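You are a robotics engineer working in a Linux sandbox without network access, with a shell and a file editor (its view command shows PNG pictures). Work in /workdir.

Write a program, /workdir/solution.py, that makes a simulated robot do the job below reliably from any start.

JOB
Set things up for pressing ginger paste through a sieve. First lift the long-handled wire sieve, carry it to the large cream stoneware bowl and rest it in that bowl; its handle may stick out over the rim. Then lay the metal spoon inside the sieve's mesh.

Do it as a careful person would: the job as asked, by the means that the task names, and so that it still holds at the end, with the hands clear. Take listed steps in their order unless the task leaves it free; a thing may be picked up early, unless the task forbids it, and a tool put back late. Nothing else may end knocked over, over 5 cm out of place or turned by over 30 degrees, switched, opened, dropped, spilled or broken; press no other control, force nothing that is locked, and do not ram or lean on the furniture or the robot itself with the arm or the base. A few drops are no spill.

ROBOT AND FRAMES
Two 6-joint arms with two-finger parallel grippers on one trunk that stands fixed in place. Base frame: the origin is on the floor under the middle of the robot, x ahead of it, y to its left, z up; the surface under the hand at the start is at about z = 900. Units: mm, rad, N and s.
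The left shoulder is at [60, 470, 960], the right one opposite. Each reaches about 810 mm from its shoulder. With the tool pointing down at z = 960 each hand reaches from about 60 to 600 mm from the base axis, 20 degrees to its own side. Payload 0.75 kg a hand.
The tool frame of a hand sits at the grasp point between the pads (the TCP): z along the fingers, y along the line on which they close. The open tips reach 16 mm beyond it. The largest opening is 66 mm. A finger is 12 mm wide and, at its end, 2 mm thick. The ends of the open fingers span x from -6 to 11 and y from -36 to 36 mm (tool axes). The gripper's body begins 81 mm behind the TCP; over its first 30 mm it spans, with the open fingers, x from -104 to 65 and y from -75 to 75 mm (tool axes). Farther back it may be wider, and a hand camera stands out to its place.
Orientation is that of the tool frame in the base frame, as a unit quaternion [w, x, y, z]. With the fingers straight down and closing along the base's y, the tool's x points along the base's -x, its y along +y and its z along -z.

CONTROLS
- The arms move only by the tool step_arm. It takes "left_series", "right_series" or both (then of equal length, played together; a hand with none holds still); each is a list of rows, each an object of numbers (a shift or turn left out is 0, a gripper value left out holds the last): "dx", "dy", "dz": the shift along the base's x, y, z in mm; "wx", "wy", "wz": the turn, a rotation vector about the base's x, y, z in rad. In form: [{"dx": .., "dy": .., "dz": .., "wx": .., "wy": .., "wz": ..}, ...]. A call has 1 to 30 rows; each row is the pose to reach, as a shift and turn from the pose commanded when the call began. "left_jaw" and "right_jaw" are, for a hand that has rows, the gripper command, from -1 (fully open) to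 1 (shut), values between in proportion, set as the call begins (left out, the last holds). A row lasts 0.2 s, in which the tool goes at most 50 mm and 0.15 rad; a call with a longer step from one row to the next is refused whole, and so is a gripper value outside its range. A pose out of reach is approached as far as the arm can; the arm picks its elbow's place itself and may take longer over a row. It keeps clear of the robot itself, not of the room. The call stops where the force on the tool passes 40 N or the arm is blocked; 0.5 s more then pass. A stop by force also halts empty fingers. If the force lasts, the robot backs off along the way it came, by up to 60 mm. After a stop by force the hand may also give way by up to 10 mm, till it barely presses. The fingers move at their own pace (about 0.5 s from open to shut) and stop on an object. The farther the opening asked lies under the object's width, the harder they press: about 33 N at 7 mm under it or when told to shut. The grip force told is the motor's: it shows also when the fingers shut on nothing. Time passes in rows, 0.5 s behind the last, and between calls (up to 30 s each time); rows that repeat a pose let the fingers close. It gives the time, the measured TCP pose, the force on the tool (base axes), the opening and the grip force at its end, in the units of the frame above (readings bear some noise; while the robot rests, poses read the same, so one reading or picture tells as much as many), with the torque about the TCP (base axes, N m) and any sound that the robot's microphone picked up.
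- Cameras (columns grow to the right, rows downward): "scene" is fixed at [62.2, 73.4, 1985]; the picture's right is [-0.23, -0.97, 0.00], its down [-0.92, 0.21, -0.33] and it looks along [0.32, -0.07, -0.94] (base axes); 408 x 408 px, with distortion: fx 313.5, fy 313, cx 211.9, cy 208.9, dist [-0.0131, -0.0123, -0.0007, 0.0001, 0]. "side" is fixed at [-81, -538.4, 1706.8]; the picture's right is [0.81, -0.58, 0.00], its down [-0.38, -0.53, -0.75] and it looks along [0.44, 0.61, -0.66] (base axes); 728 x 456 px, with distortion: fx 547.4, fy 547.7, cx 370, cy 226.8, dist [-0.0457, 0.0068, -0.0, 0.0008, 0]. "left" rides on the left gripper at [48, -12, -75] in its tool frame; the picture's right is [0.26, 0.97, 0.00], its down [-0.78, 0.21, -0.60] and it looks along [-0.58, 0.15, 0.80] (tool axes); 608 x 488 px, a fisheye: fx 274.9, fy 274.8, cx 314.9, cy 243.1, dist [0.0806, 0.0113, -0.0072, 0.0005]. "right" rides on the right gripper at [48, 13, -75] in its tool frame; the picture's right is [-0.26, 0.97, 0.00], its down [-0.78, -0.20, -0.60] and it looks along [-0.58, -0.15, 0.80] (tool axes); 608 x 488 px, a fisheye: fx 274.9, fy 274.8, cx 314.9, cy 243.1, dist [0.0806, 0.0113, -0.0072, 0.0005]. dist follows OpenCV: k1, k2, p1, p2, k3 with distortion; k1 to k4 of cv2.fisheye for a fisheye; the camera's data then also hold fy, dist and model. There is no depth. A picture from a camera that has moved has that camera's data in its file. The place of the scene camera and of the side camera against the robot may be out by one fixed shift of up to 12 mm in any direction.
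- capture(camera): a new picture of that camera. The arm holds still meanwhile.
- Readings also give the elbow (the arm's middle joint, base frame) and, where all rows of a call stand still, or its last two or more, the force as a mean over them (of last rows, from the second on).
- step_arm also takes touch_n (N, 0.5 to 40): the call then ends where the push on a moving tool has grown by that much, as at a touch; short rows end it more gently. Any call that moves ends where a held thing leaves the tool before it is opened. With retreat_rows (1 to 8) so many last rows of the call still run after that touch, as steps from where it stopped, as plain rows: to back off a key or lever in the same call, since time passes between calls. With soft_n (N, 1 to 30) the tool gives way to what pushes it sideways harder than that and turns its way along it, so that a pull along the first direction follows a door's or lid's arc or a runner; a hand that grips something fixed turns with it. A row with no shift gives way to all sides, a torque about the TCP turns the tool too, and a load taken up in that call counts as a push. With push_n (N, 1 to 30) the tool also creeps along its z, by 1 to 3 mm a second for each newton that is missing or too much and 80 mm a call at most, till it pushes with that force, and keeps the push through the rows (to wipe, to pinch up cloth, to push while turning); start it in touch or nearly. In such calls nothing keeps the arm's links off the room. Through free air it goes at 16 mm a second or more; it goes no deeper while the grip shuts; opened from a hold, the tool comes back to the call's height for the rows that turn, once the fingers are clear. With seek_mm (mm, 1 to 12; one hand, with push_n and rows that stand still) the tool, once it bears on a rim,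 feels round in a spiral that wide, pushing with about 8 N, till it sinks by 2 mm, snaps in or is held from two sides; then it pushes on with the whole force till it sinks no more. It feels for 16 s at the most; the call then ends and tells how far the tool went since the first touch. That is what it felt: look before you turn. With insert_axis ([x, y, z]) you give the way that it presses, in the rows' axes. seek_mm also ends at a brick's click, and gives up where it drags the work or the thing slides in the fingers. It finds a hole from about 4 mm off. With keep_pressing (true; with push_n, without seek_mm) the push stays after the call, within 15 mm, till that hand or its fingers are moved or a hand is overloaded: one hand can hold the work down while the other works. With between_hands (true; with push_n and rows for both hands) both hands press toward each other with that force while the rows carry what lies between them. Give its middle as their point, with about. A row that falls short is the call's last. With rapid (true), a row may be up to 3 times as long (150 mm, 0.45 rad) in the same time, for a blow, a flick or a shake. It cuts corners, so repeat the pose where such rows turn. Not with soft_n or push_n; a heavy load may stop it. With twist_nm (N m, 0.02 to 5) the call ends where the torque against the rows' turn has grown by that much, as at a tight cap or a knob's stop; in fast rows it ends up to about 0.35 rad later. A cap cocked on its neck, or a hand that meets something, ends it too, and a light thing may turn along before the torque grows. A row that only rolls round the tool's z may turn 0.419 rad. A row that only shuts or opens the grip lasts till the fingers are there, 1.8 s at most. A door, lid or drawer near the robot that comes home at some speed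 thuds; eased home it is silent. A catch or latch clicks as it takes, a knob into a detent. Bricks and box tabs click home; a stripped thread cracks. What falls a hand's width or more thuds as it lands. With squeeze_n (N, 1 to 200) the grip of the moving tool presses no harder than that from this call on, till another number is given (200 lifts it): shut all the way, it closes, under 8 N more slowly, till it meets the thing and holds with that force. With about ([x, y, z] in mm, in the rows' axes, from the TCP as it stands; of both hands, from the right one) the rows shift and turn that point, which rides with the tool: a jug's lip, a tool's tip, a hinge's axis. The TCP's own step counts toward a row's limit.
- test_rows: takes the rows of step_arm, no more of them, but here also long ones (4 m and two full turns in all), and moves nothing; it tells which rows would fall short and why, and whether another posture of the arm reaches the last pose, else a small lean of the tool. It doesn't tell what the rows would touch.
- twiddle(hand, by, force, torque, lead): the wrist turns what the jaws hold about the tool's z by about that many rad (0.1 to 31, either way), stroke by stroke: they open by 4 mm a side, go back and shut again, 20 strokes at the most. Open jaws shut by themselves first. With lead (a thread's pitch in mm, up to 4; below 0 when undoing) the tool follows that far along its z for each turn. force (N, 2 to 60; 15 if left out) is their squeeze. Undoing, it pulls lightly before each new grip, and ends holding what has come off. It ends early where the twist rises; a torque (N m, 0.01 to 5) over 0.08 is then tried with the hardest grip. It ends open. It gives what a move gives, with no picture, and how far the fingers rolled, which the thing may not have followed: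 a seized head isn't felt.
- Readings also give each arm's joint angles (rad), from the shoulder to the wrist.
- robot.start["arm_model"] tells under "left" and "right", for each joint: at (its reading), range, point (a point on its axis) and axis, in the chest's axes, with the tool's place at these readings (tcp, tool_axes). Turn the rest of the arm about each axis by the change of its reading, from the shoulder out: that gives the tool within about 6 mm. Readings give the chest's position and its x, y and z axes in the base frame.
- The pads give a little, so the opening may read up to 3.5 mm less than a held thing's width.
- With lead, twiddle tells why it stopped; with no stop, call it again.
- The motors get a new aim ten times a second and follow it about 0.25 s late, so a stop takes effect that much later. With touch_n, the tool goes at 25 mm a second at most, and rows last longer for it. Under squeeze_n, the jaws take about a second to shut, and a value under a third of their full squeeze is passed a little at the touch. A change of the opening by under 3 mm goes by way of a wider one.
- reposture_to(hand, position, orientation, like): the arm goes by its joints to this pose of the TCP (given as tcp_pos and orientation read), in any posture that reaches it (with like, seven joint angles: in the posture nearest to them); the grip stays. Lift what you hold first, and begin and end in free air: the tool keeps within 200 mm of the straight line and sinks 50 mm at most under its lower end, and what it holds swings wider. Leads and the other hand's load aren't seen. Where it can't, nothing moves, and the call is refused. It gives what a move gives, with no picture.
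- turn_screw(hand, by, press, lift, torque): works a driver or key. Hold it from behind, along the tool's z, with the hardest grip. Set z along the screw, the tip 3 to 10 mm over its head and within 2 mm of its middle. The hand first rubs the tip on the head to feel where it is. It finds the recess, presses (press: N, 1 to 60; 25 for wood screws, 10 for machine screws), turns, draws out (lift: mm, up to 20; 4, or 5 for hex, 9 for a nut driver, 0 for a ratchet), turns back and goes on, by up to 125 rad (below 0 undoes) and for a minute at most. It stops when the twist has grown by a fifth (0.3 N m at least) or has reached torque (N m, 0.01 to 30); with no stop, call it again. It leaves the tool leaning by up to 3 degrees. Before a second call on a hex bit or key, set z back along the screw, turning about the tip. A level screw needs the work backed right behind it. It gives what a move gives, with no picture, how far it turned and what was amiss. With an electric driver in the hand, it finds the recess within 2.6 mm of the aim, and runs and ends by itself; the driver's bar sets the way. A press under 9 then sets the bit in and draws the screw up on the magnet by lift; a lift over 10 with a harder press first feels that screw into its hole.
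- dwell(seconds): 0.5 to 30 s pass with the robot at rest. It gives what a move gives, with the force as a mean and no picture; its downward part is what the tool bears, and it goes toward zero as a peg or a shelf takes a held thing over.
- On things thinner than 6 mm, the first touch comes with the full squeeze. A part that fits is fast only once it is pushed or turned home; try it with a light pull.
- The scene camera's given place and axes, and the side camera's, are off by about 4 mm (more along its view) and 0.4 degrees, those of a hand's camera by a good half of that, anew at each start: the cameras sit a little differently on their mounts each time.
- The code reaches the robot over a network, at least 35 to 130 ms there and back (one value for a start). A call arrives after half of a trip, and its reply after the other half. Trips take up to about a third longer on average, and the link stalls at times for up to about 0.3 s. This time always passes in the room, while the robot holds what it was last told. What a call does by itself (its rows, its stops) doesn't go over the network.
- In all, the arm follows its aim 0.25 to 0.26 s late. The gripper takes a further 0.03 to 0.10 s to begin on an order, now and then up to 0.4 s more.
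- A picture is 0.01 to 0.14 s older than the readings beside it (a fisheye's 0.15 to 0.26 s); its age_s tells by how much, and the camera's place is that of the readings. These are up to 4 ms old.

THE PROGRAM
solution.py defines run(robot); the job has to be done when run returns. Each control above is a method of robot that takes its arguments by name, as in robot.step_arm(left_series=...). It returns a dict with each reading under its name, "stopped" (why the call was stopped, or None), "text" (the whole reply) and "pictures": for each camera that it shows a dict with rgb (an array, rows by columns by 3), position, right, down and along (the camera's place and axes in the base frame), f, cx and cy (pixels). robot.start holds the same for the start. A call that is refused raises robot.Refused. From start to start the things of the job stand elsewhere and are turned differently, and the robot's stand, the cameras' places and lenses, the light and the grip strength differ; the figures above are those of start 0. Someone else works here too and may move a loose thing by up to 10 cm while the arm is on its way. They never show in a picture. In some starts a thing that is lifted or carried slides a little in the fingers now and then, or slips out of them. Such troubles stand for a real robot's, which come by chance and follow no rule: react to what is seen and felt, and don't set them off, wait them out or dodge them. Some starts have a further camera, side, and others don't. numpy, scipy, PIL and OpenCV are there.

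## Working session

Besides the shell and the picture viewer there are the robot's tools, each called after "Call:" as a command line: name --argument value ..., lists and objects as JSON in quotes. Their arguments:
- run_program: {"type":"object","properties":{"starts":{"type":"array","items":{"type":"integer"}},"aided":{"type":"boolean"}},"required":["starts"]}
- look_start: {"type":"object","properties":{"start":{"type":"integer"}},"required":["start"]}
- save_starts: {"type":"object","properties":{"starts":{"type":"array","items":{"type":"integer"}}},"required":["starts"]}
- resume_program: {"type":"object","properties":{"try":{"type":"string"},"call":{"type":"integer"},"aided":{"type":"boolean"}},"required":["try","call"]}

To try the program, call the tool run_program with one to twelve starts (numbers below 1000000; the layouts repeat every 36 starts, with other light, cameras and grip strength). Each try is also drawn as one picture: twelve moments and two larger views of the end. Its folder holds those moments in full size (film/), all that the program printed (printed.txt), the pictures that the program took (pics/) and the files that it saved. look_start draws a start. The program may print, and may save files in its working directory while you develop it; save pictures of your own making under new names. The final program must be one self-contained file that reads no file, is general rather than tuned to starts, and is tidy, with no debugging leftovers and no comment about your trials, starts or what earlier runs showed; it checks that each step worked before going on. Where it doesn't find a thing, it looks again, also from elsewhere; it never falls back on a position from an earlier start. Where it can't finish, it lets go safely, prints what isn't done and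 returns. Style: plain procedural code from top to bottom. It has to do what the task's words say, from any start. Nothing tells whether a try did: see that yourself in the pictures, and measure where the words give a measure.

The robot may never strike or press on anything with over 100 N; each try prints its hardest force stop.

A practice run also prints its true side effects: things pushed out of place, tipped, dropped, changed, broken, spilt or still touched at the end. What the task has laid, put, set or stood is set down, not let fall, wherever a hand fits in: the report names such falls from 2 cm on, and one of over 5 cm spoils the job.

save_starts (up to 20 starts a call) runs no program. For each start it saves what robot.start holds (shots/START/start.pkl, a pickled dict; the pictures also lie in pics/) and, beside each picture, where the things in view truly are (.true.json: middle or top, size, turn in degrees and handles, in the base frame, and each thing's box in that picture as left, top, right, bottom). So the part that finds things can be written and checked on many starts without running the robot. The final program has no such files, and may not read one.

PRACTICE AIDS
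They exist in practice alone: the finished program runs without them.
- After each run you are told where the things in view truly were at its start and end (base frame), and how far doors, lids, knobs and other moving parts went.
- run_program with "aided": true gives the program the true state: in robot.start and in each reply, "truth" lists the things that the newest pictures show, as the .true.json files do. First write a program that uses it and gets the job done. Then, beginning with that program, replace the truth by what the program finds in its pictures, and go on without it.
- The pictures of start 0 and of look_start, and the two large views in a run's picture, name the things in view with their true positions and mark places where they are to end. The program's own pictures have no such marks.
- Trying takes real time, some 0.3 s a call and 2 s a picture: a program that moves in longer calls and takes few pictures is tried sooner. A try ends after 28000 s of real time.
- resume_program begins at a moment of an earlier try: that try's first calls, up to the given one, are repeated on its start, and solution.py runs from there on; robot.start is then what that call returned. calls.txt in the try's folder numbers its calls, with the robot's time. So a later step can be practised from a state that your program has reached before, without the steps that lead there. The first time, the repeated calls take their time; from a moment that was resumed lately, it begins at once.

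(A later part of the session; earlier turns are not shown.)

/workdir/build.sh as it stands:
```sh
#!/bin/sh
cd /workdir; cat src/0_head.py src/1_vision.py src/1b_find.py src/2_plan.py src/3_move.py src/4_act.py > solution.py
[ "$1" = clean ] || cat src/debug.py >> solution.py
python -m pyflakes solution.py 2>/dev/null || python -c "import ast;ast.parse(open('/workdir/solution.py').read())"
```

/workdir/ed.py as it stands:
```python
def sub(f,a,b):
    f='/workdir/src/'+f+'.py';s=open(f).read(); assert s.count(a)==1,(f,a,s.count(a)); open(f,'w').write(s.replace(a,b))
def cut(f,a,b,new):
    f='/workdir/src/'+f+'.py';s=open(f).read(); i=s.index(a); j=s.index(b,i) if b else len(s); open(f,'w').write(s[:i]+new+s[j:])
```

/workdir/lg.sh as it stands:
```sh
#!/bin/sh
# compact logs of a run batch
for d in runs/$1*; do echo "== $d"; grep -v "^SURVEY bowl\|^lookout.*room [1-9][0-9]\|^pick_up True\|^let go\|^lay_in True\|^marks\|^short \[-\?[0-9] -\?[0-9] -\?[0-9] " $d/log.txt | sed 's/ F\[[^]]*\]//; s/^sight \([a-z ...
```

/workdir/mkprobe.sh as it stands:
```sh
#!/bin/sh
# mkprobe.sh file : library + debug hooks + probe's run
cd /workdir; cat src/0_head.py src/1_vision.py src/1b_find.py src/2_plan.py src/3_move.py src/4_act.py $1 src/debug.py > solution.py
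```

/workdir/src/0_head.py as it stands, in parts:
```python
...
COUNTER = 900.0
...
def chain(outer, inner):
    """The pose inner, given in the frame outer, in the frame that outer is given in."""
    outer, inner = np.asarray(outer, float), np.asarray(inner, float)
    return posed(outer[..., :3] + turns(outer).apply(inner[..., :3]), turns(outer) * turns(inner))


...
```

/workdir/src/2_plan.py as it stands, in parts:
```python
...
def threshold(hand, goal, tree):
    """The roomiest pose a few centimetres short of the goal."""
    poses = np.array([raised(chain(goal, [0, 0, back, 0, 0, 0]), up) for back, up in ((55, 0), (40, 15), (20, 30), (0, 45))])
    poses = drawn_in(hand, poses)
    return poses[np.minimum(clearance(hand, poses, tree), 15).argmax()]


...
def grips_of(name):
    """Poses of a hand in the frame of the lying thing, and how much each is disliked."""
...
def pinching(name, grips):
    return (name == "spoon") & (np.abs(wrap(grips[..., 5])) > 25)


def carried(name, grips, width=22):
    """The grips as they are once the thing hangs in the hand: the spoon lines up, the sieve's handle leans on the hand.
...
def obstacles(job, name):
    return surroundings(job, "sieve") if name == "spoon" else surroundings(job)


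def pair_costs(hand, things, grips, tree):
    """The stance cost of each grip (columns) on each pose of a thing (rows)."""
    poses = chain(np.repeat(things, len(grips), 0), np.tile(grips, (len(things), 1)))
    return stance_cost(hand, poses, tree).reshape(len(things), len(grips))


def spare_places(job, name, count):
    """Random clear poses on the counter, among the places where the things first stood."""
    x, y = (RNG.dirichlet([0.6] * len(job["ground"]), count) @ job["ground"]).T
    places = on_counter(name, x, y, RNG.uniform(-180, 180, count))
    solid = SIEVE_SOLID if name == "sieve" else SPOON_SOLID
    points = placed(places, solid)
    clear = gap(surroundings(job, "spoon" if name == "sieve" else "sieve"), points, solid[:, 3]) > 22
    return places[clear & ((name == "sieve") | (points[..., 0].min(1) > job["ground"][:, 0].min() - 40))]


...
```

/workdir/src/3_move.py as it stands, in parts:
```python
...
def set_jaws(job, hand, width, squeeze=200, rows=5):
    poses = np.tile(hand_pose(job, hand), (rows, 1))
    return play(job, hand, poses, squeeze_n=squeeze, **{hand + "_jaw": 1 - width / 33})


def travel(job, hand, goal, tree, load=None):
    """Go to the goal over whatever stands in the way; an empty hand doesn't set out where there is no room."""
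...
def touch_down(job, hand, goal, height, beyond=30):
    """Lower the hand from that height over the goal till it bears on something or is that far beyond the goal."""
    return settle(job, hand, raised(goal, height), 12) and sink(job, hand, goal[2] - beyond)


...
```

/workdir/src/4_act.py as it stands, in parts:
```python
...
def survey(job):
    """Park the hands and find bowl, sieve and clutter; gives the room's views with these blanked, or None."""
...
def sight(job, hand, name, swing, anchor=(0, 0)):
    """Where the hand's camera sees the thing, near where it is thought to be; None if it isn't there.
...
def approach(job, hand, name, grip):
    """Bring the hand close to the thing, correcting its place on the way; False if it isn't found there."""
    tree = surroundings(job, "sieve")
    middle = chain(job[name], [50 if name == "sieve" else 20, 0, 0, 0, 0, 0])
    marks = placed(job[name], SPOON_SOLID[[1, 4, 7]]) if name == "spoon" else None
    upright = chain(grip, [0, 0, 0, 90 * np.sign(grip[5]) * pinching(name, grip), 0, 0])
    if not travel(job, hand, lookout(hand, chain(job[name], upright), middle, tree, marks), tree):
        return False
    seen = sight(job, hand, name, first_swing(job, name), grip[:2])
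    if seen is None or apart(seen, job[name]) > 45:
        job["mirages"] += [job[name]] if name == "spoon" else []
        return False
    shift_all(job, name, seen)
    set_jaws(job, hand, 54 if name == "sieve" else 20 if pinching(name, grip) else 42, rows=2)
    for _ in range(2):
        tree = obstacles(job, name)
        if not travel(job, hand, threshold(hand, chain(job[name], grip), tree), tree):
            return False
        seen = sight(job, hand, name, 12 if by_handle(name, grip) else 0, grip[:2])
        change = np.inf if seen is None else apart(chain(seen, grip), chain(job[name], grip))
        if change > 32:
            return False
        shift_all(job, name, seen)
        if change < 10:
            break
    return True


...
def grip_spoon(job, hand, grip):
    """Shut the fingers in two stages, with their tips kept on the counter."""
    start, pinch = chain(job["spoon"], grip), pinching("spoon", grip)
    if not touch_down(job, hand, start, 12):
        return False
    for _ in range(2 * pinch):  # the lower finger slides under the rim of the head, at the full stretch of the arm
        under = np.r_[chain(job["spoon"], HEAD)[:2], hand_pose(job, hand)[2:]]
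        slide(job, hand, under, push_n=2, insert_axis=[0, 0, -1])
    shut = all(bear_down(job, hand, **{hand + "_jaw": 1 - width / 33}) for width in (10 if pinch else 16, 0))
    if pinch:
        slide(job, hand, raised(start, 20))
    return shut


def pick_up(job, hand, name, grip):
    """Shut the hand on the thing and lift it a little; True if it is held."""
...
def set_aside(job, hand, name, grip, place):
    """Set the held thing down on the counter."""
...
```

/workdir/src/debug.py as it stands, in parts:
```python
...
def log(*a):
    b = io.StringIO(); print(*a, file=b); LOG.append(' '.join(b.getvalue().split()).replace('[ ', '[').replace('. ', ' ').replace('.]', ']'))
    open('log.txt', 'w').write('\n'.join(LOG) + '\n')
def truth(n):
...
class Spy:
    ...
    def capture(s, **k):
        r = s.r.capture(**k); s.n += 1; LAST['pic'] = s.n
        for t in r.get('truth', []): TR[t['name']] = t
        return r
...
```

```bash
cd /workdir; ./lg.sh 064_start2031 | sed -n '12,200p'
```

```text
follow False 0.69 | 0.77 held [110 2 -8 177 46 -1] pic 36
touch True t70 r [326 61 1043 45 24 1] w22.7 g8 dz 12
SURVEY spoon 0.60 [10 -3 -0 -0]
PLAN spoon cost 17.6 right [73 29 21 169 0 52] via [443 -149 900 166 0 0]
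  see spoon 0.50 err [-4 -7 -1 0 1 0] pic 56
  see spoon 0.20 err [-13 -1 -0 -2 1 -2] pic 60
  see spoon 0.18 err [-13 4 -2 2 2 -5] pic 63
short [4 5 10 -0 1 1] of [524 -4 1180 -36 2 63]
SURVEY spoon 0.58 [10 -4 -0 -0]
PLAN spoon cost 19.7 right [73 29 21 170 -0 52] via [441 -146 900 171 0 0]
  see spoon 0.49 err [-4 -6 -2 1 2 -1] pic 73
  see spoon 0.20 err [-12 0 0 -2 0 -1] pic 77
  see spoon 0.19 err [-12 3 -3 -1 2 -6] pic 80
short [3 3 12 -0 0 1] of [525 -5 1180 -36 2 63]
SURVEY spoon 0.57 [10 -3 -0 -0]
PLAN spoon cost 21.6 right [73 29 21 169 -0 52] via [440 -121 900 164 0 0]
  see spoon 0.48 err [-5 -7 -1 1 2 -1] pic 90
  see spoon 0.20 err [-9 3 -1 -1 -0 1] pic 94
  see spoon 0.20 err [-12 -2 -2 -6 -1 -4] pic 99
SURVEY spoon 0.55 [10 -4 -0 -0]
PLAN spoon cost 23.6 right [73 29 21 169 -0 52] via [447 -126 900 165 0 0]
  see spoon 0.49 err [-5 -7 -2 1 2 1] pic 109
  see spoon 0.20 err [-13 -1 -0 -1 1 -2] pic 114
short [6 2 12 -0 -0 1] of [533 -15 1180 -36 3 63]
SURVEY spoon 0.57 [10 -4 -0 -0]
PLAN spoon cost 25.6 right [73 29 21 170 0 52] via [471 -136 900 162 0 0]
  see spoon 0.48 err [-5 -6 -2 2 2 -1] pic 124
  see spoon 0.21 err [-12 -1 -1 -2 1 -2] pic 128
  see spoon 0.19 err [-14 1 -2 -1 2 -2] pic 131
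SURVEY spoon 0.58 [10 -3 -0 -0]
PLAN spoon cost 27.7 right [73 29 21 169 -0 52] via [446 -172 900 170 0 0]
  see spoon 0.49 err [-5 -8 -1 1 2 -0] pic 140
  see spoon 0.22 err [-14 -2 -1 -3 2 -3] pic 145
  see spoon 0.18 err [-11 6 -2 3 2 -7] pic 148
SURVEY spoon 0.58 [10 -3 -0 -0]
PLAN spoon cost 29.7 right [73 29 21 170 0 52] via [441 -151 900 168 0 0]
  see spoon 0.51 err [-5 -7 -3 2 3 -0] pic 158
  see spoon 0.22 err [-2 12 -0 2 -4 -9] pic 163
  see spoon 0.20 err [-9 -2 -1 -5 0 0] pic 166
SURVEY spoon 0.58 [9 -3 -0 -0]
PLAN spoon cost 31.6 right [73 29 21 169 -0 52] via [455 -163 900 167 0 0]
  see spoon 0.48 err [-5 -7 -1 -0 1 -0] pic 177
  see spoon 0.20 err [-12 1 -0 -2 1 -2] pic 181
  see spoon 0.20 err [-13 4 -2 2 3 -6] pic 185
SURVEY spoon 0.56 [10 -5 -1 -0]
PLAN spoon cost 33.5 right [73 29 21 170 0 52] via [460 -97 900 166 0 0]
  see spoon 0.48 err [-4 -6 -1 2 2 -2] pic 194
  see spoon 0.21 err [-10 1 0 -2 -1 -6] pic 199
  see spoon 0.21 err [-7 4 -1 -0 -1 -7] pic 204
touch True t510 r [562 40 915 -36 0 53] w19.6 g0 dz -5
slid True t512 r [581 58 915 -36 0 53] w19.9 g0 spoon [651 33 900 152 -2 17]
slid True t514 r [583 60 915 -36 0 54] w19.6 g0 spoon [652 34 900 151 -2 17]
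shut t519 r [582 60 914 -36 0 53] w3.1 g26
slid True t521 r [559 38 910 -36 -0 51] w3.1 g26 spoon [632 19 907 151 -6 10]
touch True t540 r [365 -99 914 -24 0 52] w3.1 g26 dz -7
slid True t546 r [356 -116 921 -24 -0 51] w25.2 g0 spoon [443 -108 900 162 0 0]
short [-2 -3 -10 -0 -0 -1] of [356 -116 991 -24 -0 51]
SURVEY spoon 0.35 [10 -5 -172 -0]
PLAN spoon cost 4.8 left [10 0 16 -20 44 -14] via None
rest cost 0.5 [367 106 986 51 -44 0] hand [379 120 990 51 0 0]
  see sieve 0.31 err [-9 -4 2 -1 4 -3] pic 247
  see spoon 0.36 err [-9 10 -4 1 6 2] pic 251
SURVEY spoon 0.34 [10 -5 -172 -0]
PLAN spoon cost 4.0 right [10 0 16 180 16 0] via [411 -108 900 -65 0 0]
  see spoon 0.52 err [10 -7 -1 -2 -3 3] pic 261
  see spoon 0.52 err [6 -4 1 -1 -4 1] pic 265
touch True t629 r [438 -109 919 -17 16 0] w42.3 g2 dz 3
shut t633 r [439 -111 918 -16 16 -0] w4.8 g26
short [-1 0 -10 0 -1 -1] of [439 -111 954 -16 16 -0]
touch True t654 r [412 -115 916 115 16 -1] w4.8 g26 dz -0
short [5 4 10 0 0 -1] of [384 -138 1180 119 19 -13]
SURVEY spoon 0.60 [1 -1 0 -0]
PLAN spoon cost 1.3 left [0 0 16 0 36 0] via None
rest cost 0.5 [367 106 986 51 -44 0] hand [374 115 997 51 -8 -0]
  see sieve 0.30 err [-9 -5 1 -0 2 -5] pic 298
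  see spoon 0.47 err [-9 3 0 1 4 -1] pic 302
  see spoon 0.42 err [5 0 -1 3 1 -2] pic 309
  see spoon 0.41 err [5 -2 -1 2 1 -1] pic 315
touch True t718 l [413 -114 923 -71 37 0] w41.7 g0 dz 7
shut t722 l [410 -117 921 -71 38 0] w3.9 g26
rest cost 0.5 [352 98 986 50 -44 0] hand [359 107 997 50 -8 0]
follow False 0.63 | 0.81 held [8 15 12 25 23 -49] pic 330
touch True t748 l [360 107 1003 50 -7 0] w3.4 g26 dz 6
laid True t750 l [359 106 1001 50 -7 0] w3.9 g6
short [6 -8 -16 0 0 2] of [339 129 1180 48 -8 -12]
short [5 -3 -14 0 -1 -2] of [399 183 1180 -107 10 11]
in mesh 0.60 sieve 0.40 pic 348
END sieve [393 140 997 -130 17 2] spoon [368 111 976 51 -50 50] bowl [408 153]
```

```bash
cd /workdir; cat runs/064_start2044/log.txt | cut -c1-220; ls runs/064_start2044/pics | head -50; cat fits.py; python fits.py 064_start123 "[103,107,122,126]" 2
```

```text
short [3 -4 -7 0 -0 1] of [246 152 1212 0 2 -4]
SURVEY bowl 1.56 [1 13 0 0] | sieve_in_bowl 0.25 [99 -97 79 22] | sieve 0.46 [-1 4 0 0] | rea 1.5[580 -183] | jar 0.5[698 -93] | bot 0.6[736 -35] | tub 0.6[859 -109] | pan 1.5[714 316]
SURVEY spoon 0.43 [-2 2 3 -0]
PLAN sieve cost 4.5 right [63 -53 -14 -125 14 -19] via [401 1 980 -172 -6 0]
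lookout [400 -97 1083 126 18 -0] room 38
sight sieve 0.44 [397 -23 980 -91 -5 -3] err [-3 -6 0 -1 1 -3] pic 11
sight sieve 0.37 [396 -21 980 -89 -6 -2] err [-4 -4 0 1 0 -2] pic 15
sq200 in hand [64 -54 -12 -124 16 -17] sieve [981 -91 -7 1] t41 r [344 -81 961 147 19 -23] w2.3 g33 F[-4 -5 -0]
pick_up True t44 r [344 -80 992 147 19 -23] w2.3 g33 F[9 9 -3]
touch True t57 r [329 36 978 63 14 -18] w2.6 g33 F[4 10 8] dz 11
let go t64 r [330 37 1050 62 22 -17] w45.5 g0 F[-0 -3 -10]
short [2 6 2 -1 0 0] of [314 -5 1180 61 33 -15]
SURVEY bowl 1.56 [1 13 0 0] | sieve_in_bowl 0.20 | sieve 0.19 | sieve 0.36 [5 -9 12 20] | rea 1.5[580 -182] | jar 0.5[698 -96] | bot 0.3[775 -23] | tub 0.5[467 -371] | pan 1.1[714 319]
SURVEY spoon 0.44 [-2 2 3 -0]
PLAN sieve cost 1.8 left [116 0 -7 180 22 0] via None
rest cost 0.2 [442 246 998 125 31 0] hand [386 327 1044 -55 12 0]
lookout [431 263 1144 -55 12 0] room 38
sight bowl 0.53 [459 224 1023 1 -1 -0] err [9 4 -2 1 -1 -0] pic 48
marks bowl 0.70 [0 4 0 0] | bowl 0.83 [4 17 0 0]
lookout [243 -46 1063 -3 36 0] room 38
sight sieve 0.39 [363 -17 987 -172 -35 -5] err [11 -0 -4 3 6 3] pic 51
sight sieve 0.31 [371 -17 987 -173 -30 -3] err [20 -1 -4 2 12 6] pic 55
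light t113 l [267 -29 941 5 43 4] w0.3 g0 F[1 -12 -2]
light t121 l [273 -26 935 5 43 3] w0.0 g26 F[2 -6 -4]
light t131 l [279 -24 931 5 43 3] w0.0 g26 F[-2 8 0]
pick_up False t132 l [279 -24 931 5 43 3] w53.8 g0 F[-1 8 2]
let go t142 l [278 -26 1002 5 42 3] w46.5 g0 F[1 -4 -7]
short [2 -9 6 1 -0 -1] of [265 41 1180 13 35 -11]
SURVEY bowl 1.56 [1 13 0 0] | sieve_in_bowl 0.25 [-169 -86 -174 82] | sieve 0.18 | sieve 0.19 | sieve 0.28 [54 143 39 61] | sieve 0.30 [33 -61 -107 46] | sieve 0.24 [131 167 -178 46]
END sieve [308 -28 983 163 -67 -30] spoon [635 99 900 -87 0 0] bowl [450 220]
000_left.json
000_left.png
000_right.json
000_right.png
000_scene.json
000_scene.png
000_side.json
000_side.png
006_scene.json
006_scene.png
007_side.json
007_side.png
008_right.json
008_right.png
009_left.json
009_left.png
013_right.json
013_right.png
018_right.json
018_right.png
024_right.json
024_right.png
045_scene.json
045_scene.png
046_side.json
046_side.png
048_right.json
048_right.png
052_right.json
052_right.png
053_left.json
053_left.png
057_scene.json
057_scene.png
058_side.json
058_side.png
059_left.json
059_left.png
063_left.json
063_left.png
068_left.json
068_left.png
093_scene.json
093_scene.png
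094_side.json
094_side.png
096_right.json
096_right.png
101_left.json
101_left.png
from dl import *
run=glob.glob(f'runs/{sys.argv[1]}*')[0];ims=[]
caps=[int(l.split()[0]) for l in open(run+'/calls.txt') if 'capture' in l]
files=[f for f in sorted(glob.glob(run+'/pics/*.png')) if '/000_' not in f]
def pic(n): return loadpic(files[caps.index(n)])
if __name__=='__main__':
  for n in eval(sys.argv[2]):
    c=pic(n);items=[]
    if os.path.exists(f'{run}/fit{n}.npz'):
        z=np.load(f'{run}/fit{n}.npz');items=[(z['model'],z['pose'])]
    ims.append(label(draw(c,items,float(sys.argv[4]) if len(sys.argv)>4 else 1),str(n)))
  save('a',tile(ims,int(sys.argv[3])))
```

View /workdir/runs/064_start2044/film.png

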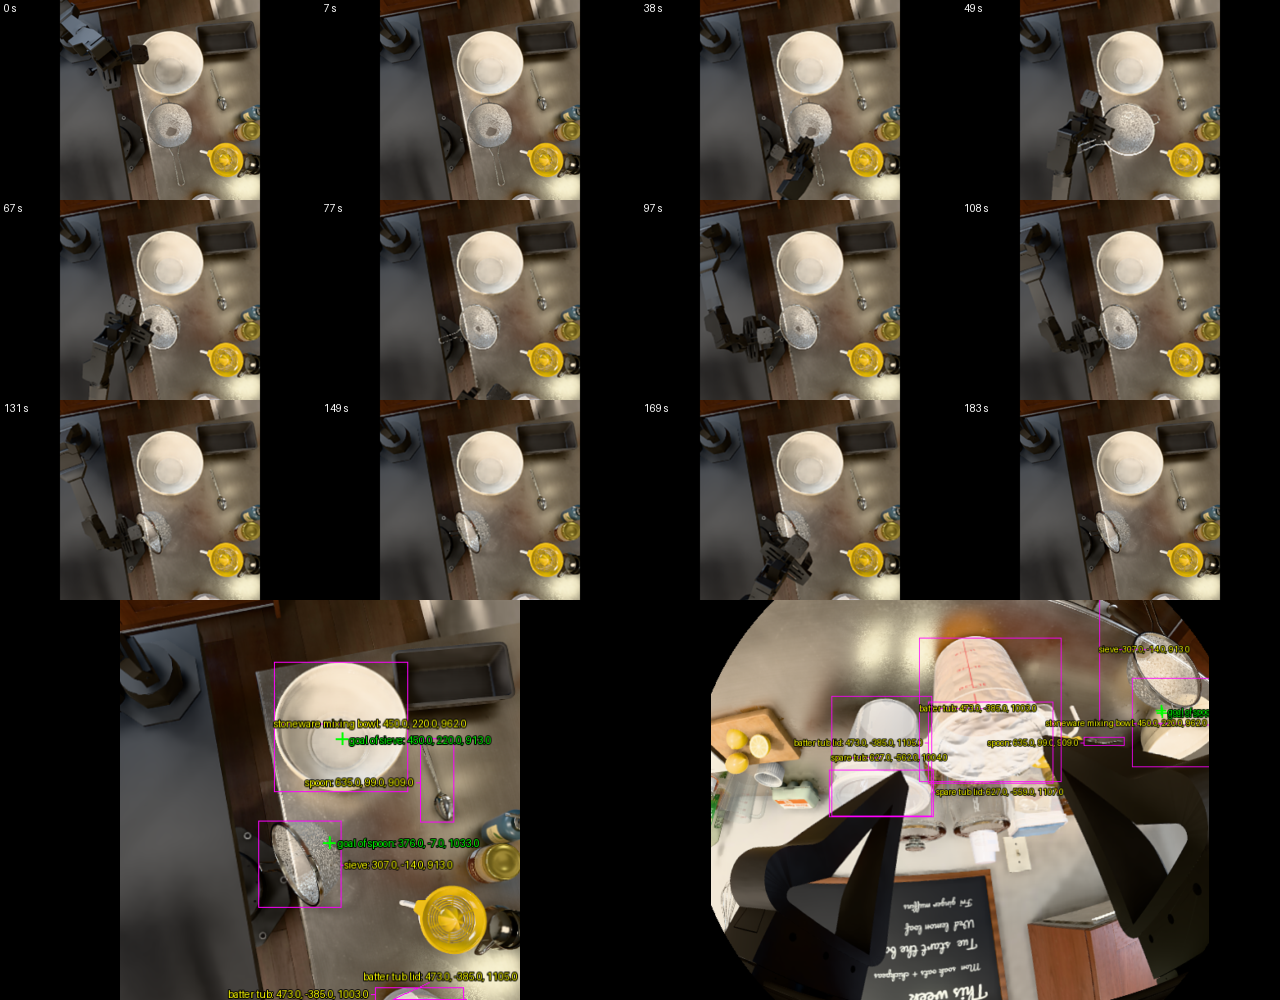

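```bash
cd /workdir; grep -h -A14 "PLAN sieve.*via \[" runs/0[3-6]*/log.txt | grep "PLAN sieve\|sight sieve" | cut -c1-120 | tail -60; grep -n "sieve middle\|^[0-9]* " summary.txt | head -5; head -c 1500 summary.txt
```

```text
PLAN sieve cost 0.9 left [116 0 -7 180 22 0] via None
PLAN sieve cost 7.5 left [14 -81 -14 -0 28 21] via [378 -81 980 -102 -6 0]
sight sieve 0.51 [414 -99 980 -91 -8 0] err [3 -3 0 -1 -2 0] pic 36
sight sieve 0.53 [409 -97 980 -89 -9 0] err [-2 -1 0 1 -3 0] pic 42
PLAN sieve cost 5.1 right [41 -71 -14 -145 14 -19] via [356 -77 980 177 -6 0]
sight sieve 0.45 [367 -68 980 -89 -9 -1] err [-3 1 -0 -1 -3 -4] pic 72
sight sieve 0.34 [370 -71 980 -87 -8 1] err [0 -2 -0 0 -1 -2] pic 76
PLAN sieve cost 1.3 left [116 0 -7 180 31 0] via None
PLAN sieve cost 4.5 right [63 -53 -14 -125 14 -19] via [401 1 980 -172 -6 0]
sight sieve 0.46 [396 -23 980 -91 -6 -2] err [-4 -6 0 -1 1 -2] pic 15
sight sieve 0.29 [482 105 980 -87 6 -1] err [13 151 0 2 12 -4] pic 19
PLAN sieve cost 7.9 left [-63 -53 -14 140 28 -21] via [399 -58 980 174 -6 0]
sight sieve 0.63 [466 -54 980 -81 -10 4] err [-4 -8 0 8 -4 1] pic 30
sight sieve 0.45 [588 -40 981 -37 -23 4] err [119 6 1 53 -17 1] pic 35
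PLAN sieve cost 8.3 left [-63 -53 -14 140 28 -21] via [403 -64 980 171 -6 0]
sight sieve 0.63 [463 -54 980 -82 -9 4] err [-6 -8 0 8 -3 1] pic 48
sight sieve 0.45 [574 -43 982 -45 -24 1] err [105 3 3 45 -18 -2] pic 53
PLAN sieve cost 10.0 left [-63 -53 -14 140 28 -21] via [412 -53 980 170 -6 0]
sight sieve 0.60 [470 -52 980 -86 -8 2] err [1 -6 0 4 -2 -1] pic 64
sight sieve 0.46 [575 -47 984 -40 -24 4] err [105 -1 4 50 -18 1] pic 69
PLAN sieve cost 9.4 right [41 -71 -14 -140 28 -21] via [416 -27 980 -177 -6 0]
sight sieve 0.40 [463 -52 980 -89 -6 -1] err [-7 -6 0 1 0 -4] pic 81
sight sieve 0.37 [466 -48 980 -90 -7 -1] err [-3 -1 0 -0 -1 -4] pic 85
PLAN sieve cost 0.9 left [116 0 -7 180 25 0] via None
PLAN sieve cost 4.4 right [63 -53 -14 -125 14 -19] via [409 -3 980 -172 -6 0]
sight sieve 0.44 [403 -27 980 -90 -4 0] err [3 -9 0 0 3 0] pic 13
sight sieve 0.40 [396 -19 980 -87 -4 0] err [-4 -2 0 3 3 0] pic 17
PLAN sieve cost 0.8 left [116 0 -7 180 22 0] via None
PLAN sieve cost 8.8 right [-14 -81 -14 165 -14 -19] via [346 -162 980 -95 -6 0]
sight sieve 0.46 [343 -269 980 -85 -19 1] err [3 -13 0 4 -13 -2] pic 45
sight sieve 0.40 [341 -254 980 -84 -8 3] err [1 2 0 4 -2 0] pic 49
sight sieve 0.36 [341 -252 980 -85 -7 3] err [1 4 0 3 -1 0] pic 52
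PLAN sieve cost 1.0 right [116 0 -7 180 22 0] via None
PLAN sieve cost 14.5 right [-14 -81 -14 170 0 -18] via [369 -238 980 -103 -6 0]
sight sieve 0.39 [357 -317 987 -88 -15 -5] err [-4 -8 -1 2 6 -5] pic 109
sight sieve 0.37 [369 -312 987 -90 -14 -4] err [8 -3 -1 0 7 -4] pic 115
sight sieve 0.36 [372 -313 987 -87 -16 -2] err [11 -4 -1 3 5 -2] pic 118
PLAN sieve cost 1.1 right [116 0 -7 180 10 0] via None
PLAN sieve cost 33.6 right [-63 -53 -14 135 14 -19] via [391 -153 980 -106 -6 0]
sight sieve 0.42 [410 -179 985 -91 -8 1] err [-1 -3 5 -1 -1 1] pic 326
PLAN sieve cost 10.5 right [14 -81 -14 -165 14 -19] via [406 -112 980 -105 -6 0]
sight sieve 0.38 [451 -162 980 -91 -3 -2] err [1 -8 0 -1 3 -2] pic 29
sight sieve 0.35 [450 -159 980 -92 -4 -1] err [0 -5 0 -2 2 -1] pic 33
PLAN sieve cost 2.6 right [116 0 -7 180 22 0] via None
PLAN sieve cost 4.7 right [63 -53 -14 -125 14 -19] via [408 -13 980 -179 -6 0]
sight sieve 0.40 [400 -27 980 -90 -5 -2] err [0 -10 0 0 1 -2] pic 11
sight sieve 0.34 [401 -20 980 -90 -6 -2] err [1 -3 0 0 -0 -2] pic 15
PLAN sieve cost 0.8 left [116 0 -7 180 22 0] via None
PLAN sieve cost 8.7 right [63 -53 -14 50 -0 18] via [402 -233 980 -103 -6 0]
sight sieve 0.38 [357 -283 987 -92 -28 -3] err [3 -9 7 -2 -21 -3] pic 29
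sight sieve 0.37 [363 -281 987 -84 -15 1] err [9 -7 7 6 -8 1] pic 35
sight sieve 0.36 [362 -282 987 -88 -13 2] err [8 -8 7 2 -7 2] pic 40
PLAN sieve cost 10.0 right [14 -81 -14 -165 14 -19] via [411 -101 980 -102 -6 0]
sight sieve 0.41 [394 -187 980 -90 -3 -1] err [2 -6 0 -0 3 -1] pic 29
sight sieve 0.34 [394 -185 980 -90 -5 -0] err [2 -4 0 -0 1 -0] pic 33
PLAN sieve cost 2.6 right [116 0 -7 180 22 0] via None
PLAN sieve cost 4.5 right [63 -53 -14 -125 14 -19] via [401 1 980 -172 -6 0]
sight sieve 0.44 [397 -23 980 -91 -5 -3] err [-3 -6 0 -1 1 -3] pic 11
sight sieve 0.37 [396 -21 980 -89 -6 -2] err [-4 -4 0 1 0 -2] pic 15
PLAN sieve cost 1.8 left [116 0 -7 180 22 0] via None
1:0 ['scene', 'right', 'left', 'side'] [  62.2   73.4 1985. ] (408, 408, 3) 313.5 [300.3, 470.3, 1157.6] [300.6, -470.5, 1158.0] [-0.0, 0.1, 960.2]
2:     sieve [339.0, -202.0, 946.0] [347.0, 170.0, 93.0] -87.0 0 [900.0, 993.0] [[344.0, -310.0, 961.0]]
3:     stonew [357.0, 147.0, 962.0] [260.0, 256.0, 125.0] -174.0 0 [900.0, 1025.0] None
4:     spoon [587.0, -62.0, 909.0] [189.0, 39.0, 18.0] 19.0 0 [900.0, 918.0] [[562.0, -71.0, 908.0]]
5:1 ['scene', 'right', 'left', 'side'] [ 411.4  -71.2 2026.8] (408, 408, 3) 509.0 [300.3, 470.4, 1158.4] [276.5, -221.7, 1212.3] [-0.0, 0.1, 959.7]
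0 ['scene', 'right', 'left', 'side'] [  62.2   73.4 1985. ] (408, 408, 3) 313.5 [300.3, 470.3, 1157.6] [300.6, -470.5, 1158.0] [-0.0, 0.1, 960.2]
     sieve [339.0, -202.0, 946.0] [347.0, 170.0, 93.0] -87.0 0 [900.0, 993.0] [[344.0, -310.0, 961.0]]
     stonew [357.0, 147.0, 962.0] [260.0, 256.0, 125.0] -174.0 0 [900.0, 1025.0] None
     spoon [587.0, -62.0, 909.0] [189.0, 39.0, 18.0] 19.0 0 [900.0, 918.0] [[562.0, -71.0, 908.0]]
1 ['scene', 'right', 'left', 'side'] [ 411.4  -71.2 2026.8] (408, 408, 3) 509.0 [300.3, 470.4, 1158.4] [276.5, -221.7, 1212.3] [-0.0, 0.1, 959.7]
     sieve [350.0, -230.0, 946.0] [347.0, 170.0, 93.0] -90.0 0 [900.0, 993.0] [[350.0, -338.0, 961.0]]
     stonew [400.0, 70.0, 962.0] [260.0, 256.0, 125.0] -90.0 0 [900.0, 1025.0] None
     spoon [579.0, -81.0, 909.0] [189.0, 39.0, 18.0] -94.0 0 [900.0, 918.0] [[581.0, -55.0, 908.0]]
2 ['scene', 'right', 'left', 'side'] [ 353.7   76.4 2044.2] (408, 408, 3) 556.6 [300.5, 469.9, 1158.2] [300.0, -470.0, 1158.4] [-0.0, -0.1, 959.9]
     sieve [400.0, -180.0, 946.0] [347.0, 170.0, 93.0] -90.0 0 [900.0, 993.0] [[400.0, -288.0, 961.0]]
     stonew [450.0, 120.0, 962.0] [260.0, 256.0, 125.0] -90.0 0 [900.0, 1025.0] None
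     spoon [569.0, -116.0, 909.0] [189.0, 39.0, 18.0] 63.0 0 [900.0, 918.0] [[557.0, -140.0, 908.0]]
3 ['scene', 'right', 'left', 'side'] [ 601.4 -338.2 1996.9] (408, 408, 3) 419.8 [278.6, 219.0, 1212.6] [300.6, -470.3, 1158.5] [-0.1, -0.0, 959.9]
     sieve [450.0, -30.0, 946.0] [347.0, 170.0, 93
```

View /workdir/v/a.png

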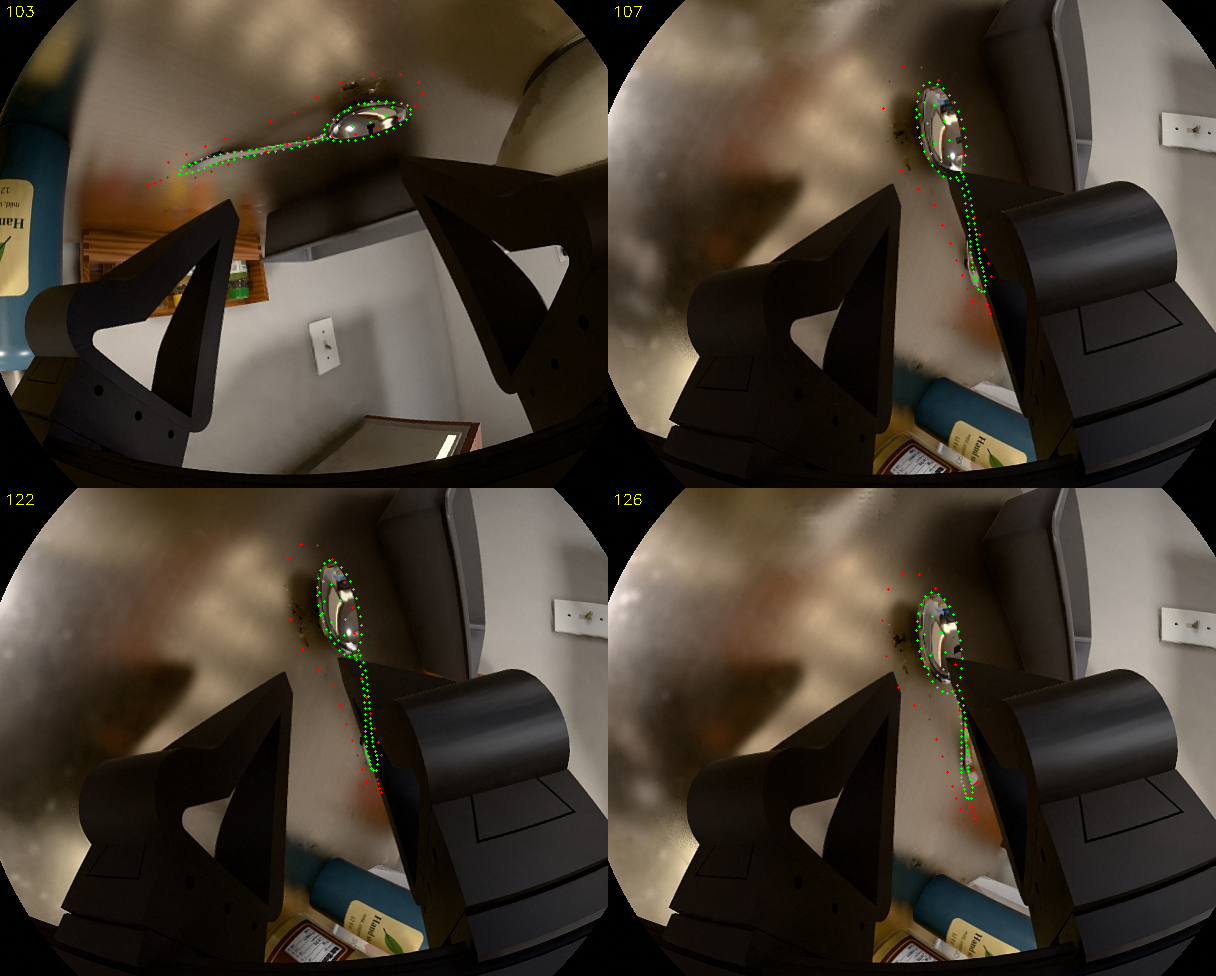

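```bash
cd /workdir; cat > e_tmp.py <<'EOF'
from ed import *
sub('2_plan','''    return places[clear & ((name == "sieve") | (points[..., 0].min(1) > job["ground"][:, 0].min() - 40))]''',
'''    overhang = job["ground"][:, 0].min() - points[..., 0].min(1)  # with no counter under its handle, the sieve rolls over
    return places[clear & (overhang < (95 if name == "sieve" else 40))]''')
sub('4_act','''    set_jaws(job, hand, 54 if name == "sieve" else 20 if pinching(name, grip) else 42, rows=2)''',
'''    set_jaws(job, hand, 54 if name == "sieve" or pinching(name, grip) else 42, rows=2)''')
sub('4_act','''    if not touch_down(job, hand, start, 12):
        return False
    for _ in range(2 * pinch)''','''    if pinch:
        set_jaws(job, hand, 20)
    if not touch_down(job, hand, start, 12):
        return False
    for _ in range(2 * pinch)''')
EOF
python e_tmp.py; ./build.sh; OMP_NUM_THREADS=1 python t_plan2.py "[3,28,35,3,28,35]"
```

```text
 3 D=871 12.5s
   sieve 485165251.2 left s-41 y40 t28 r-21 room 17 -> VIA [456.  75.  53.]
   sieve 7.0 right s-41 y40 t28 r-21 room 38 -> VIA [450. -27. 110.]
   sieve 1.8 left s116 y180 t4 room 27 -> rest [125.  31.   0.] hand [1044.  -55.   12.    0.] room 38
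   spoon 2.0 left s0 y-10 t48 room 28 -> rest [  0. -28.   0.] hand [1000.  -55.    3.    0.] room 28
28 D=793 18.4s
   sieve 6.2 right s116 y180 t28 r0 room 34 -> VIA [ 552.   17. -176.]
   sieve 1.2 left s116 y180 t28 room 26 -> rest [125.  31.   0.] hand [1044.  -55.   12.    0.] room 38
   spoon 10.5 right s82 y-147 t-0 r-54 room 36 -> VIA [407. -22. -99.]
   spoon 0.7 left s10 y0 t24 room 38 -> rest [  0. -28.   0.] hand [993. -55. -21.  -0.] room 38
35 D=806 8.8s
   sieve 67.2 right s14 y160 t28 r21 room 0 -> VIA [405. -62. 110.]
   sieve 2.9 left s116 y180 t-5 room 23 -> rest [125.  31.   0.] hand [1044.  -55.   12.    0.] room 38
   spoon 2.1 left s0 y0 t40 room 28 -> rest [  0. -20.   0.] hand [998. -55.   3.   0.] room 37
 3 D=871 13.0s
   sieve 485165251.3 left s-41 y40 t28 r-21 room 17 -> VIA [453.  73.  50.]
   sieve 7.8 right s-41 y40 t28 r-21 room 38 -> VIA [450. -22. 107.]
   sieve 2.4 left s116 y180 t-2 room 26 -> rest [125.  31.   0.] hand [1044.  -55.   12.    0.] room 38
   spoon 2.0 left s0 y-10 t48 room 28 -> rest [  0. -28.   0.] hand [1000.  -55.    3.    0.] room 28
28 D=793 17.8s
   sieve 5.6 right s116 y180 t28 r0 room 34 -> VIA [ 555.   19. -173.]
   sieve 1.1 left s116 y180 t31 room 34 -> rest [125.  31.   0.] hand [1044.  -55.   12.    0.] room 38
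   spoon 10.4 right s82 y-147 t-0 r-54 room 36 -> VIA [430. -44. -93.]
   spoon 0.7 left s10 y10 t32 room 38 -> rest [  0. -28.   0.] hand [993. -55. -13.  -0.] room 38
35 D=806 8.8s
   sieve 66.0 right s14 y160 t28 r21 room 0 -> VIA [410. -70. 111.]
   sieve 2.5 left s116 y180 t1 room 23 -> rest [125.  31.   0.] hand [1044.  -55.   12.    0.] room 38
   spoon 2.1 left s0 y0 t40 room 28 -> rest [  0. -20.   0.] hand [998. -55.   3.   0.] room 37
```

```bash
cd /workdir; grep -A3 "^3 \|^28 \|^35 " summary.txt | cut -c1-100; cat > t_tmp.py <<'EOF'
import glob,re,numpy as np
def arr(s): return np.array([float(x) for x in s.split()])
for f in sorted(glob.glob('runs/0[2-6]*/log.txt')):
    L=open(f).read().split('\n');cur=None
    for i,l in enumerate(L):
        if l.startswith('PLAN'):
            m=re.match(r'PLAN sieve cost (\S+) (\w+) \[(.*?)\] via \[(.*?)\]',l)
            if m: cur=[m[2],m[3],m[4],None,None]
            elif cur and not cur[4]: cur=None
        if cur and l.startswith('touch'): cur[3]=l[l.index('['):]
        if cur and l.startswith('let go'): cur[4]=1
        if cur and cur[4] and l.startswith('sight sieve'):
            m=re.match(r'sight sieve \S+ \[(.*?)\] err \[(.*?)\]',l)
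            if m: print(f[5:-8],cur[0],'grip',cur[1],'via',cur[2],'| true',arr(m[1])-arr(m[2]),'|',re.sub(r' F\[.*?\]','',cur[3] or ''))
            cur=None
EOF
python t_tmp.py
```

```text
3 ['scene', 'right', 'left', 'side'] [ 601.4 -338.2 1996.9] (408, 408, 3) 419.8 [278.6, 219.0, 1212.
     sieve [450.0, -30.0, 946.0] [347.0, 170.0, 93.0] -90.0 0 [900.0, 993.0] [[450.0, -138.0, 961.0]
     stonew [450.0, 309.0, 962.0] [260.0, 256.0, 125.0] -83.0 0 [900.0, 1025.0] None
     spoon [630.0, 70.0, 909.0] [189.0, 39.0, 18.0] 0.0 0 [900.0, 918.0] [[604.0, 70.0, 908.0]]
--
28 ['scene', 'right', 'left', 'side'] [ 641.4 -194.7 1998.4] (408, 408, 3) 372.8 [300.1, 470.4, 1158
     sieve [400.0, -80.0, 946.0] [347.0, 170.0, 93.0] -90.0 0 [900.0, 993.0] [[400.0, -188.0, 961.0]
     stonew [450.0, 220.0, 962.0] [260.0, 256.0, 125.0] -90.0 0 [900.0, 1025.0] None
     spoon [635.0, 99.0, 909.0] [189.0, 39.0, 18.0] -87.0 0 [900.0, 918.0] [[634.0, 125.0, 908.0]]
--
35 ['scene', 'right', 'left', 'side'] [ 440.   165.4 2036.7] (408, 408, 3) 525.8 [300.4, 470.0, 1157
     sieve [400.0, -80.0, 946.0] [347.0, 170.0, 93.0] -90.0 0 [900.0, 993.0] [[400.0, -188.0, 961.0]
     stonew [418.0, 252.0, 962.0] [260.0, 256.0, 125.0] -84.0 0 [900.0, 1025.0] None
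     spoon [580.0, 20.0, 909.0] [189.0, 39.0, 18.0] 0.0 0 [900.0, 918.0] [[554.0, 20.0, 908.0]]
024_start3 right grip 116 0 -5 180 22 0 via 474 11 980 -175 -6 0 | true [ 478.    4.  980. -175.   -7.    0.] | 
026_start136 right grip 116 0 2 180 28 0 via 474 -2 980 178 -6 0 | true [419.   8. 989. 168. -35.  -8.] | 
034_start136 right grip 116 0 -7 180 22 0 via 423 -13 980 -176 -6 0 | true [ 414.   -9.  980. -175.   -7.    0.] | 
037_start136 right grip 116 0 -7 180 13 0 via 481 -2 980 -178 -6 0 | true [ 457.    5.  980. -178.   -6.    0.] | 
038_start111 right grip 116 0 -7 180 22 0 via 469 13 980 180 -6 0 | true [452.   3. 980. 180.  -6.   0.] | 
038_start136 right grip 116 0 -7 180 22 0 via 400 -37 980 174 -6 0 | true [394. -27. 980. 176.  -6.   3.] | 
039_start136 right grip 116 0 -7 180 10 0 via 415 -13 980 -177 -6 0 | true [ 410.   -5.  980. -176.   -7.    0.] | 
045_start1027 right grip 116 0 -7 180 25 0 via 476 -24 980 174 -6 0 | true [477.  -6. 980. 176.  -6.   0.] | 
045_start1032 right grip 116 0 -7 180 25 0 via 467 6 980 177 -6 0 | true [ 442.   26.  987. -180.  -23.    7.] | 
046_start1043 right grip 116 0 -7 180 10 0 via 417 -41 980 175 -6 0 | true [422. -52. 980. 174.  -7.   0.] | 
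048_start1017 right grip 14 -81 -14 -165 14 -19 via 420 -204 980 -139 -6 0 | true [ 430. -204.  980. -129.   -6.    3.] | [359 -155 951 57 21 -21] w3.2 g24 dz -14
049_start1043 left grip 63 -53 -14 50 -0 18 via 452 -38 980 -179 -6 0 | true [ 405.  -21.  991. -179.  -37.   -5.] | [379 37 968 -129 -4 23] w2.8 g20 dz 8
051_start2019 right grip 63 -53 -14 -125 14 -19 via 456 3 980 -168 -6 0 | true [ 435.   12.  980. -171.   -6.    0.] | [374 51 968 67 16 -18] w2.6 g32 dz 1
051_start2038 right grip 63 -53 -14 -125 14 -19 via 347 -69 980 175 -6 0 | true [316. -68. 991. 175. -41.  -7.] | [298 -14 981 50 14 -18] w2.5 g24 dz 14
051_start2040 right grip 41 -71 -14 -145 14 -19 via 356 -77 980 177 -6 0 | true [ 353.  -67.  980. -177.   -6.    3.] | [316 -4 962 33 13 -19] w2.5 g32 dz -4
051_start2044 right grip 41 -71 -14 -140 28 -21 via 416 -27 980 -177 -6 0 | true [ 410.  -25.  980. -169.   -6.    0.] | [368 36 967 44 28 -20] w2.6 g33 dz -0
051_start2051 right grip 63 -53 -14 -125 14 -19 via 409 -3 980 -172 -6 0 | true [ 379.   -7.  980. -176.   -6.    3.] | [326 40 973 63 13 -18] w2.9 g26 dz 6
058_start2016 right grip -14 -81 -14 165 -14 -19 via 346 -162 980 -95 -6 0 | true [ 339. -165.  980. -105.   -6.    3.] | [265 -122 958 70 -15 -19] w3.2 g27 dz -8
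058_start2037 right grip -14 -81 -14 170 0 -18 via 369 -238 980 -103 -6 0 | true [ 340. -254.  980. -116.   -6.    1.] | [292 -202 974 67 -1 -18] w3.1 g33 dz 8
059_start123 right grip 14 -81 -14 -165 14 -19 via 406 -112 980 -105 -6 0 | true [ 401. -103.  980. -100.   -7.   -2.] | [321 -104 967 89 14 -18] w3.8 g33 dz 1
059_start136 right grip 63 -53 -14 -125 14 -19 via 408 -13 980 -179 -6 0 | true [ 408.  -15.  980. -179.   -6.    0.] | [348 34 964 56 14 -18] w3.1 g28 dz -3
059_start2025 right grip 63 -53 -14 50 -0 18 via 402 -233 980 -103 -6 0 | true [ 392. -248.  980. -103.   -7.    0.] | [332 -287 967 -54 0 18] w2.4 g33 dz 0
064_start123 right grip 14 -81 -14 -165 14 -19 via 411 -101 980 -102 -6 0 | true [ 409. -102.  980. -101.   -6.    3.] | [330 -95 962 93 14 -19] w4.1 g33 dz -4
064_start2044 right grip 63 -53 -14 -125 14 -19 via 401 1 980 -172 -6 0 | true [ 352.  -17.  991. -175.  -41.   -8.] | [329 36 978 63 14 -18] w2.6 g33 dz 11
```

```bash
cd /workdir
cat > p13.py <<'EOF'


PITCH=[1]
def set_down_pose(name, grip, place):
    place = np.r_[place[:2], COUNTER + 80, place[3], PITCH[0], 0]
    return chain(place, np.r_[grip[:3], carried(name, grip)[3], grip[4:]])


def run(robot):
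    job={"robot": robot, "reading": robot.start, "ground": None, "via": None, "carried": None, "full force": 0.0, "mirages": [], "glimpse": {}, "setbacks": Counter()};h='right'
    survey(job);job['spoon']=truth('spoon');job['sieve']=truth('sieve');home=job['sieve'].copy();tree=obstacles(job,'sieve')
    via=home+[8,-18,0,-85,0,0]
    grips,dis=grips_of('sieve')
    def go(kind,pitch,place):
        PITCH[0]=pitch
        robot.capture(camera='scene');job['sieve']=truth('sieve')
        if job['sieve'][4]<-50: return False
        ok=(np.abs(grips[:,0]-kind)<2)&((grips[:,1]<=0))
        cost=pair_costs(h,job['sieve'][None],grips,tree)[0]+pair_costs(h,place[None],grips,tree)[0]+dis+1e9*~ok
        g=grips[cost.argmin()]
        if cost.min()>100: print('no grip',kind,cost.min());return True
        set_jaws(job,h,54,rows=2)
        if not travel(job,h,threshold(h,chain(job['sieve'],g),tree),tree): print('no way');return True
        seen=sight(job,h,'sieve',12,g[:2])
        if seen is not None and job['sieve'][4]>-27: job['sieve']=seen
        if not pick_up(job,h,'sieve',g): print('no pick');let_go(job,h,'sieve',g);return True
        NOTE[:]=[]
        set_aside(job,h,'sieve',g,place)
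        robot.capture(camera='scene');print('grip %d pitch %d'%(kind,pitch),'to',place[[0,1,3]],'before release',*NOTE,'after',truth('sieve'))
        return True
    for kind,pitch in [(116,1),(41,1),(63,-6),(116,-3),(41,-4),(63,-10),(116,1),(41,-4)]:
        if not (go(kind,pitch,via) and go(116,pitch if kind==116 else -1,home)): break


NOTE=[]
_let_go=let_go
def let_go(job,hand,name,grip):
    job['robot'].capture(camera='scene');NOTE.append(truth('sieve')[2:]);_let_go(job,hand,name,grip)
EOF
./mkprobe.sh p13.py
```

```text
(no output)
```

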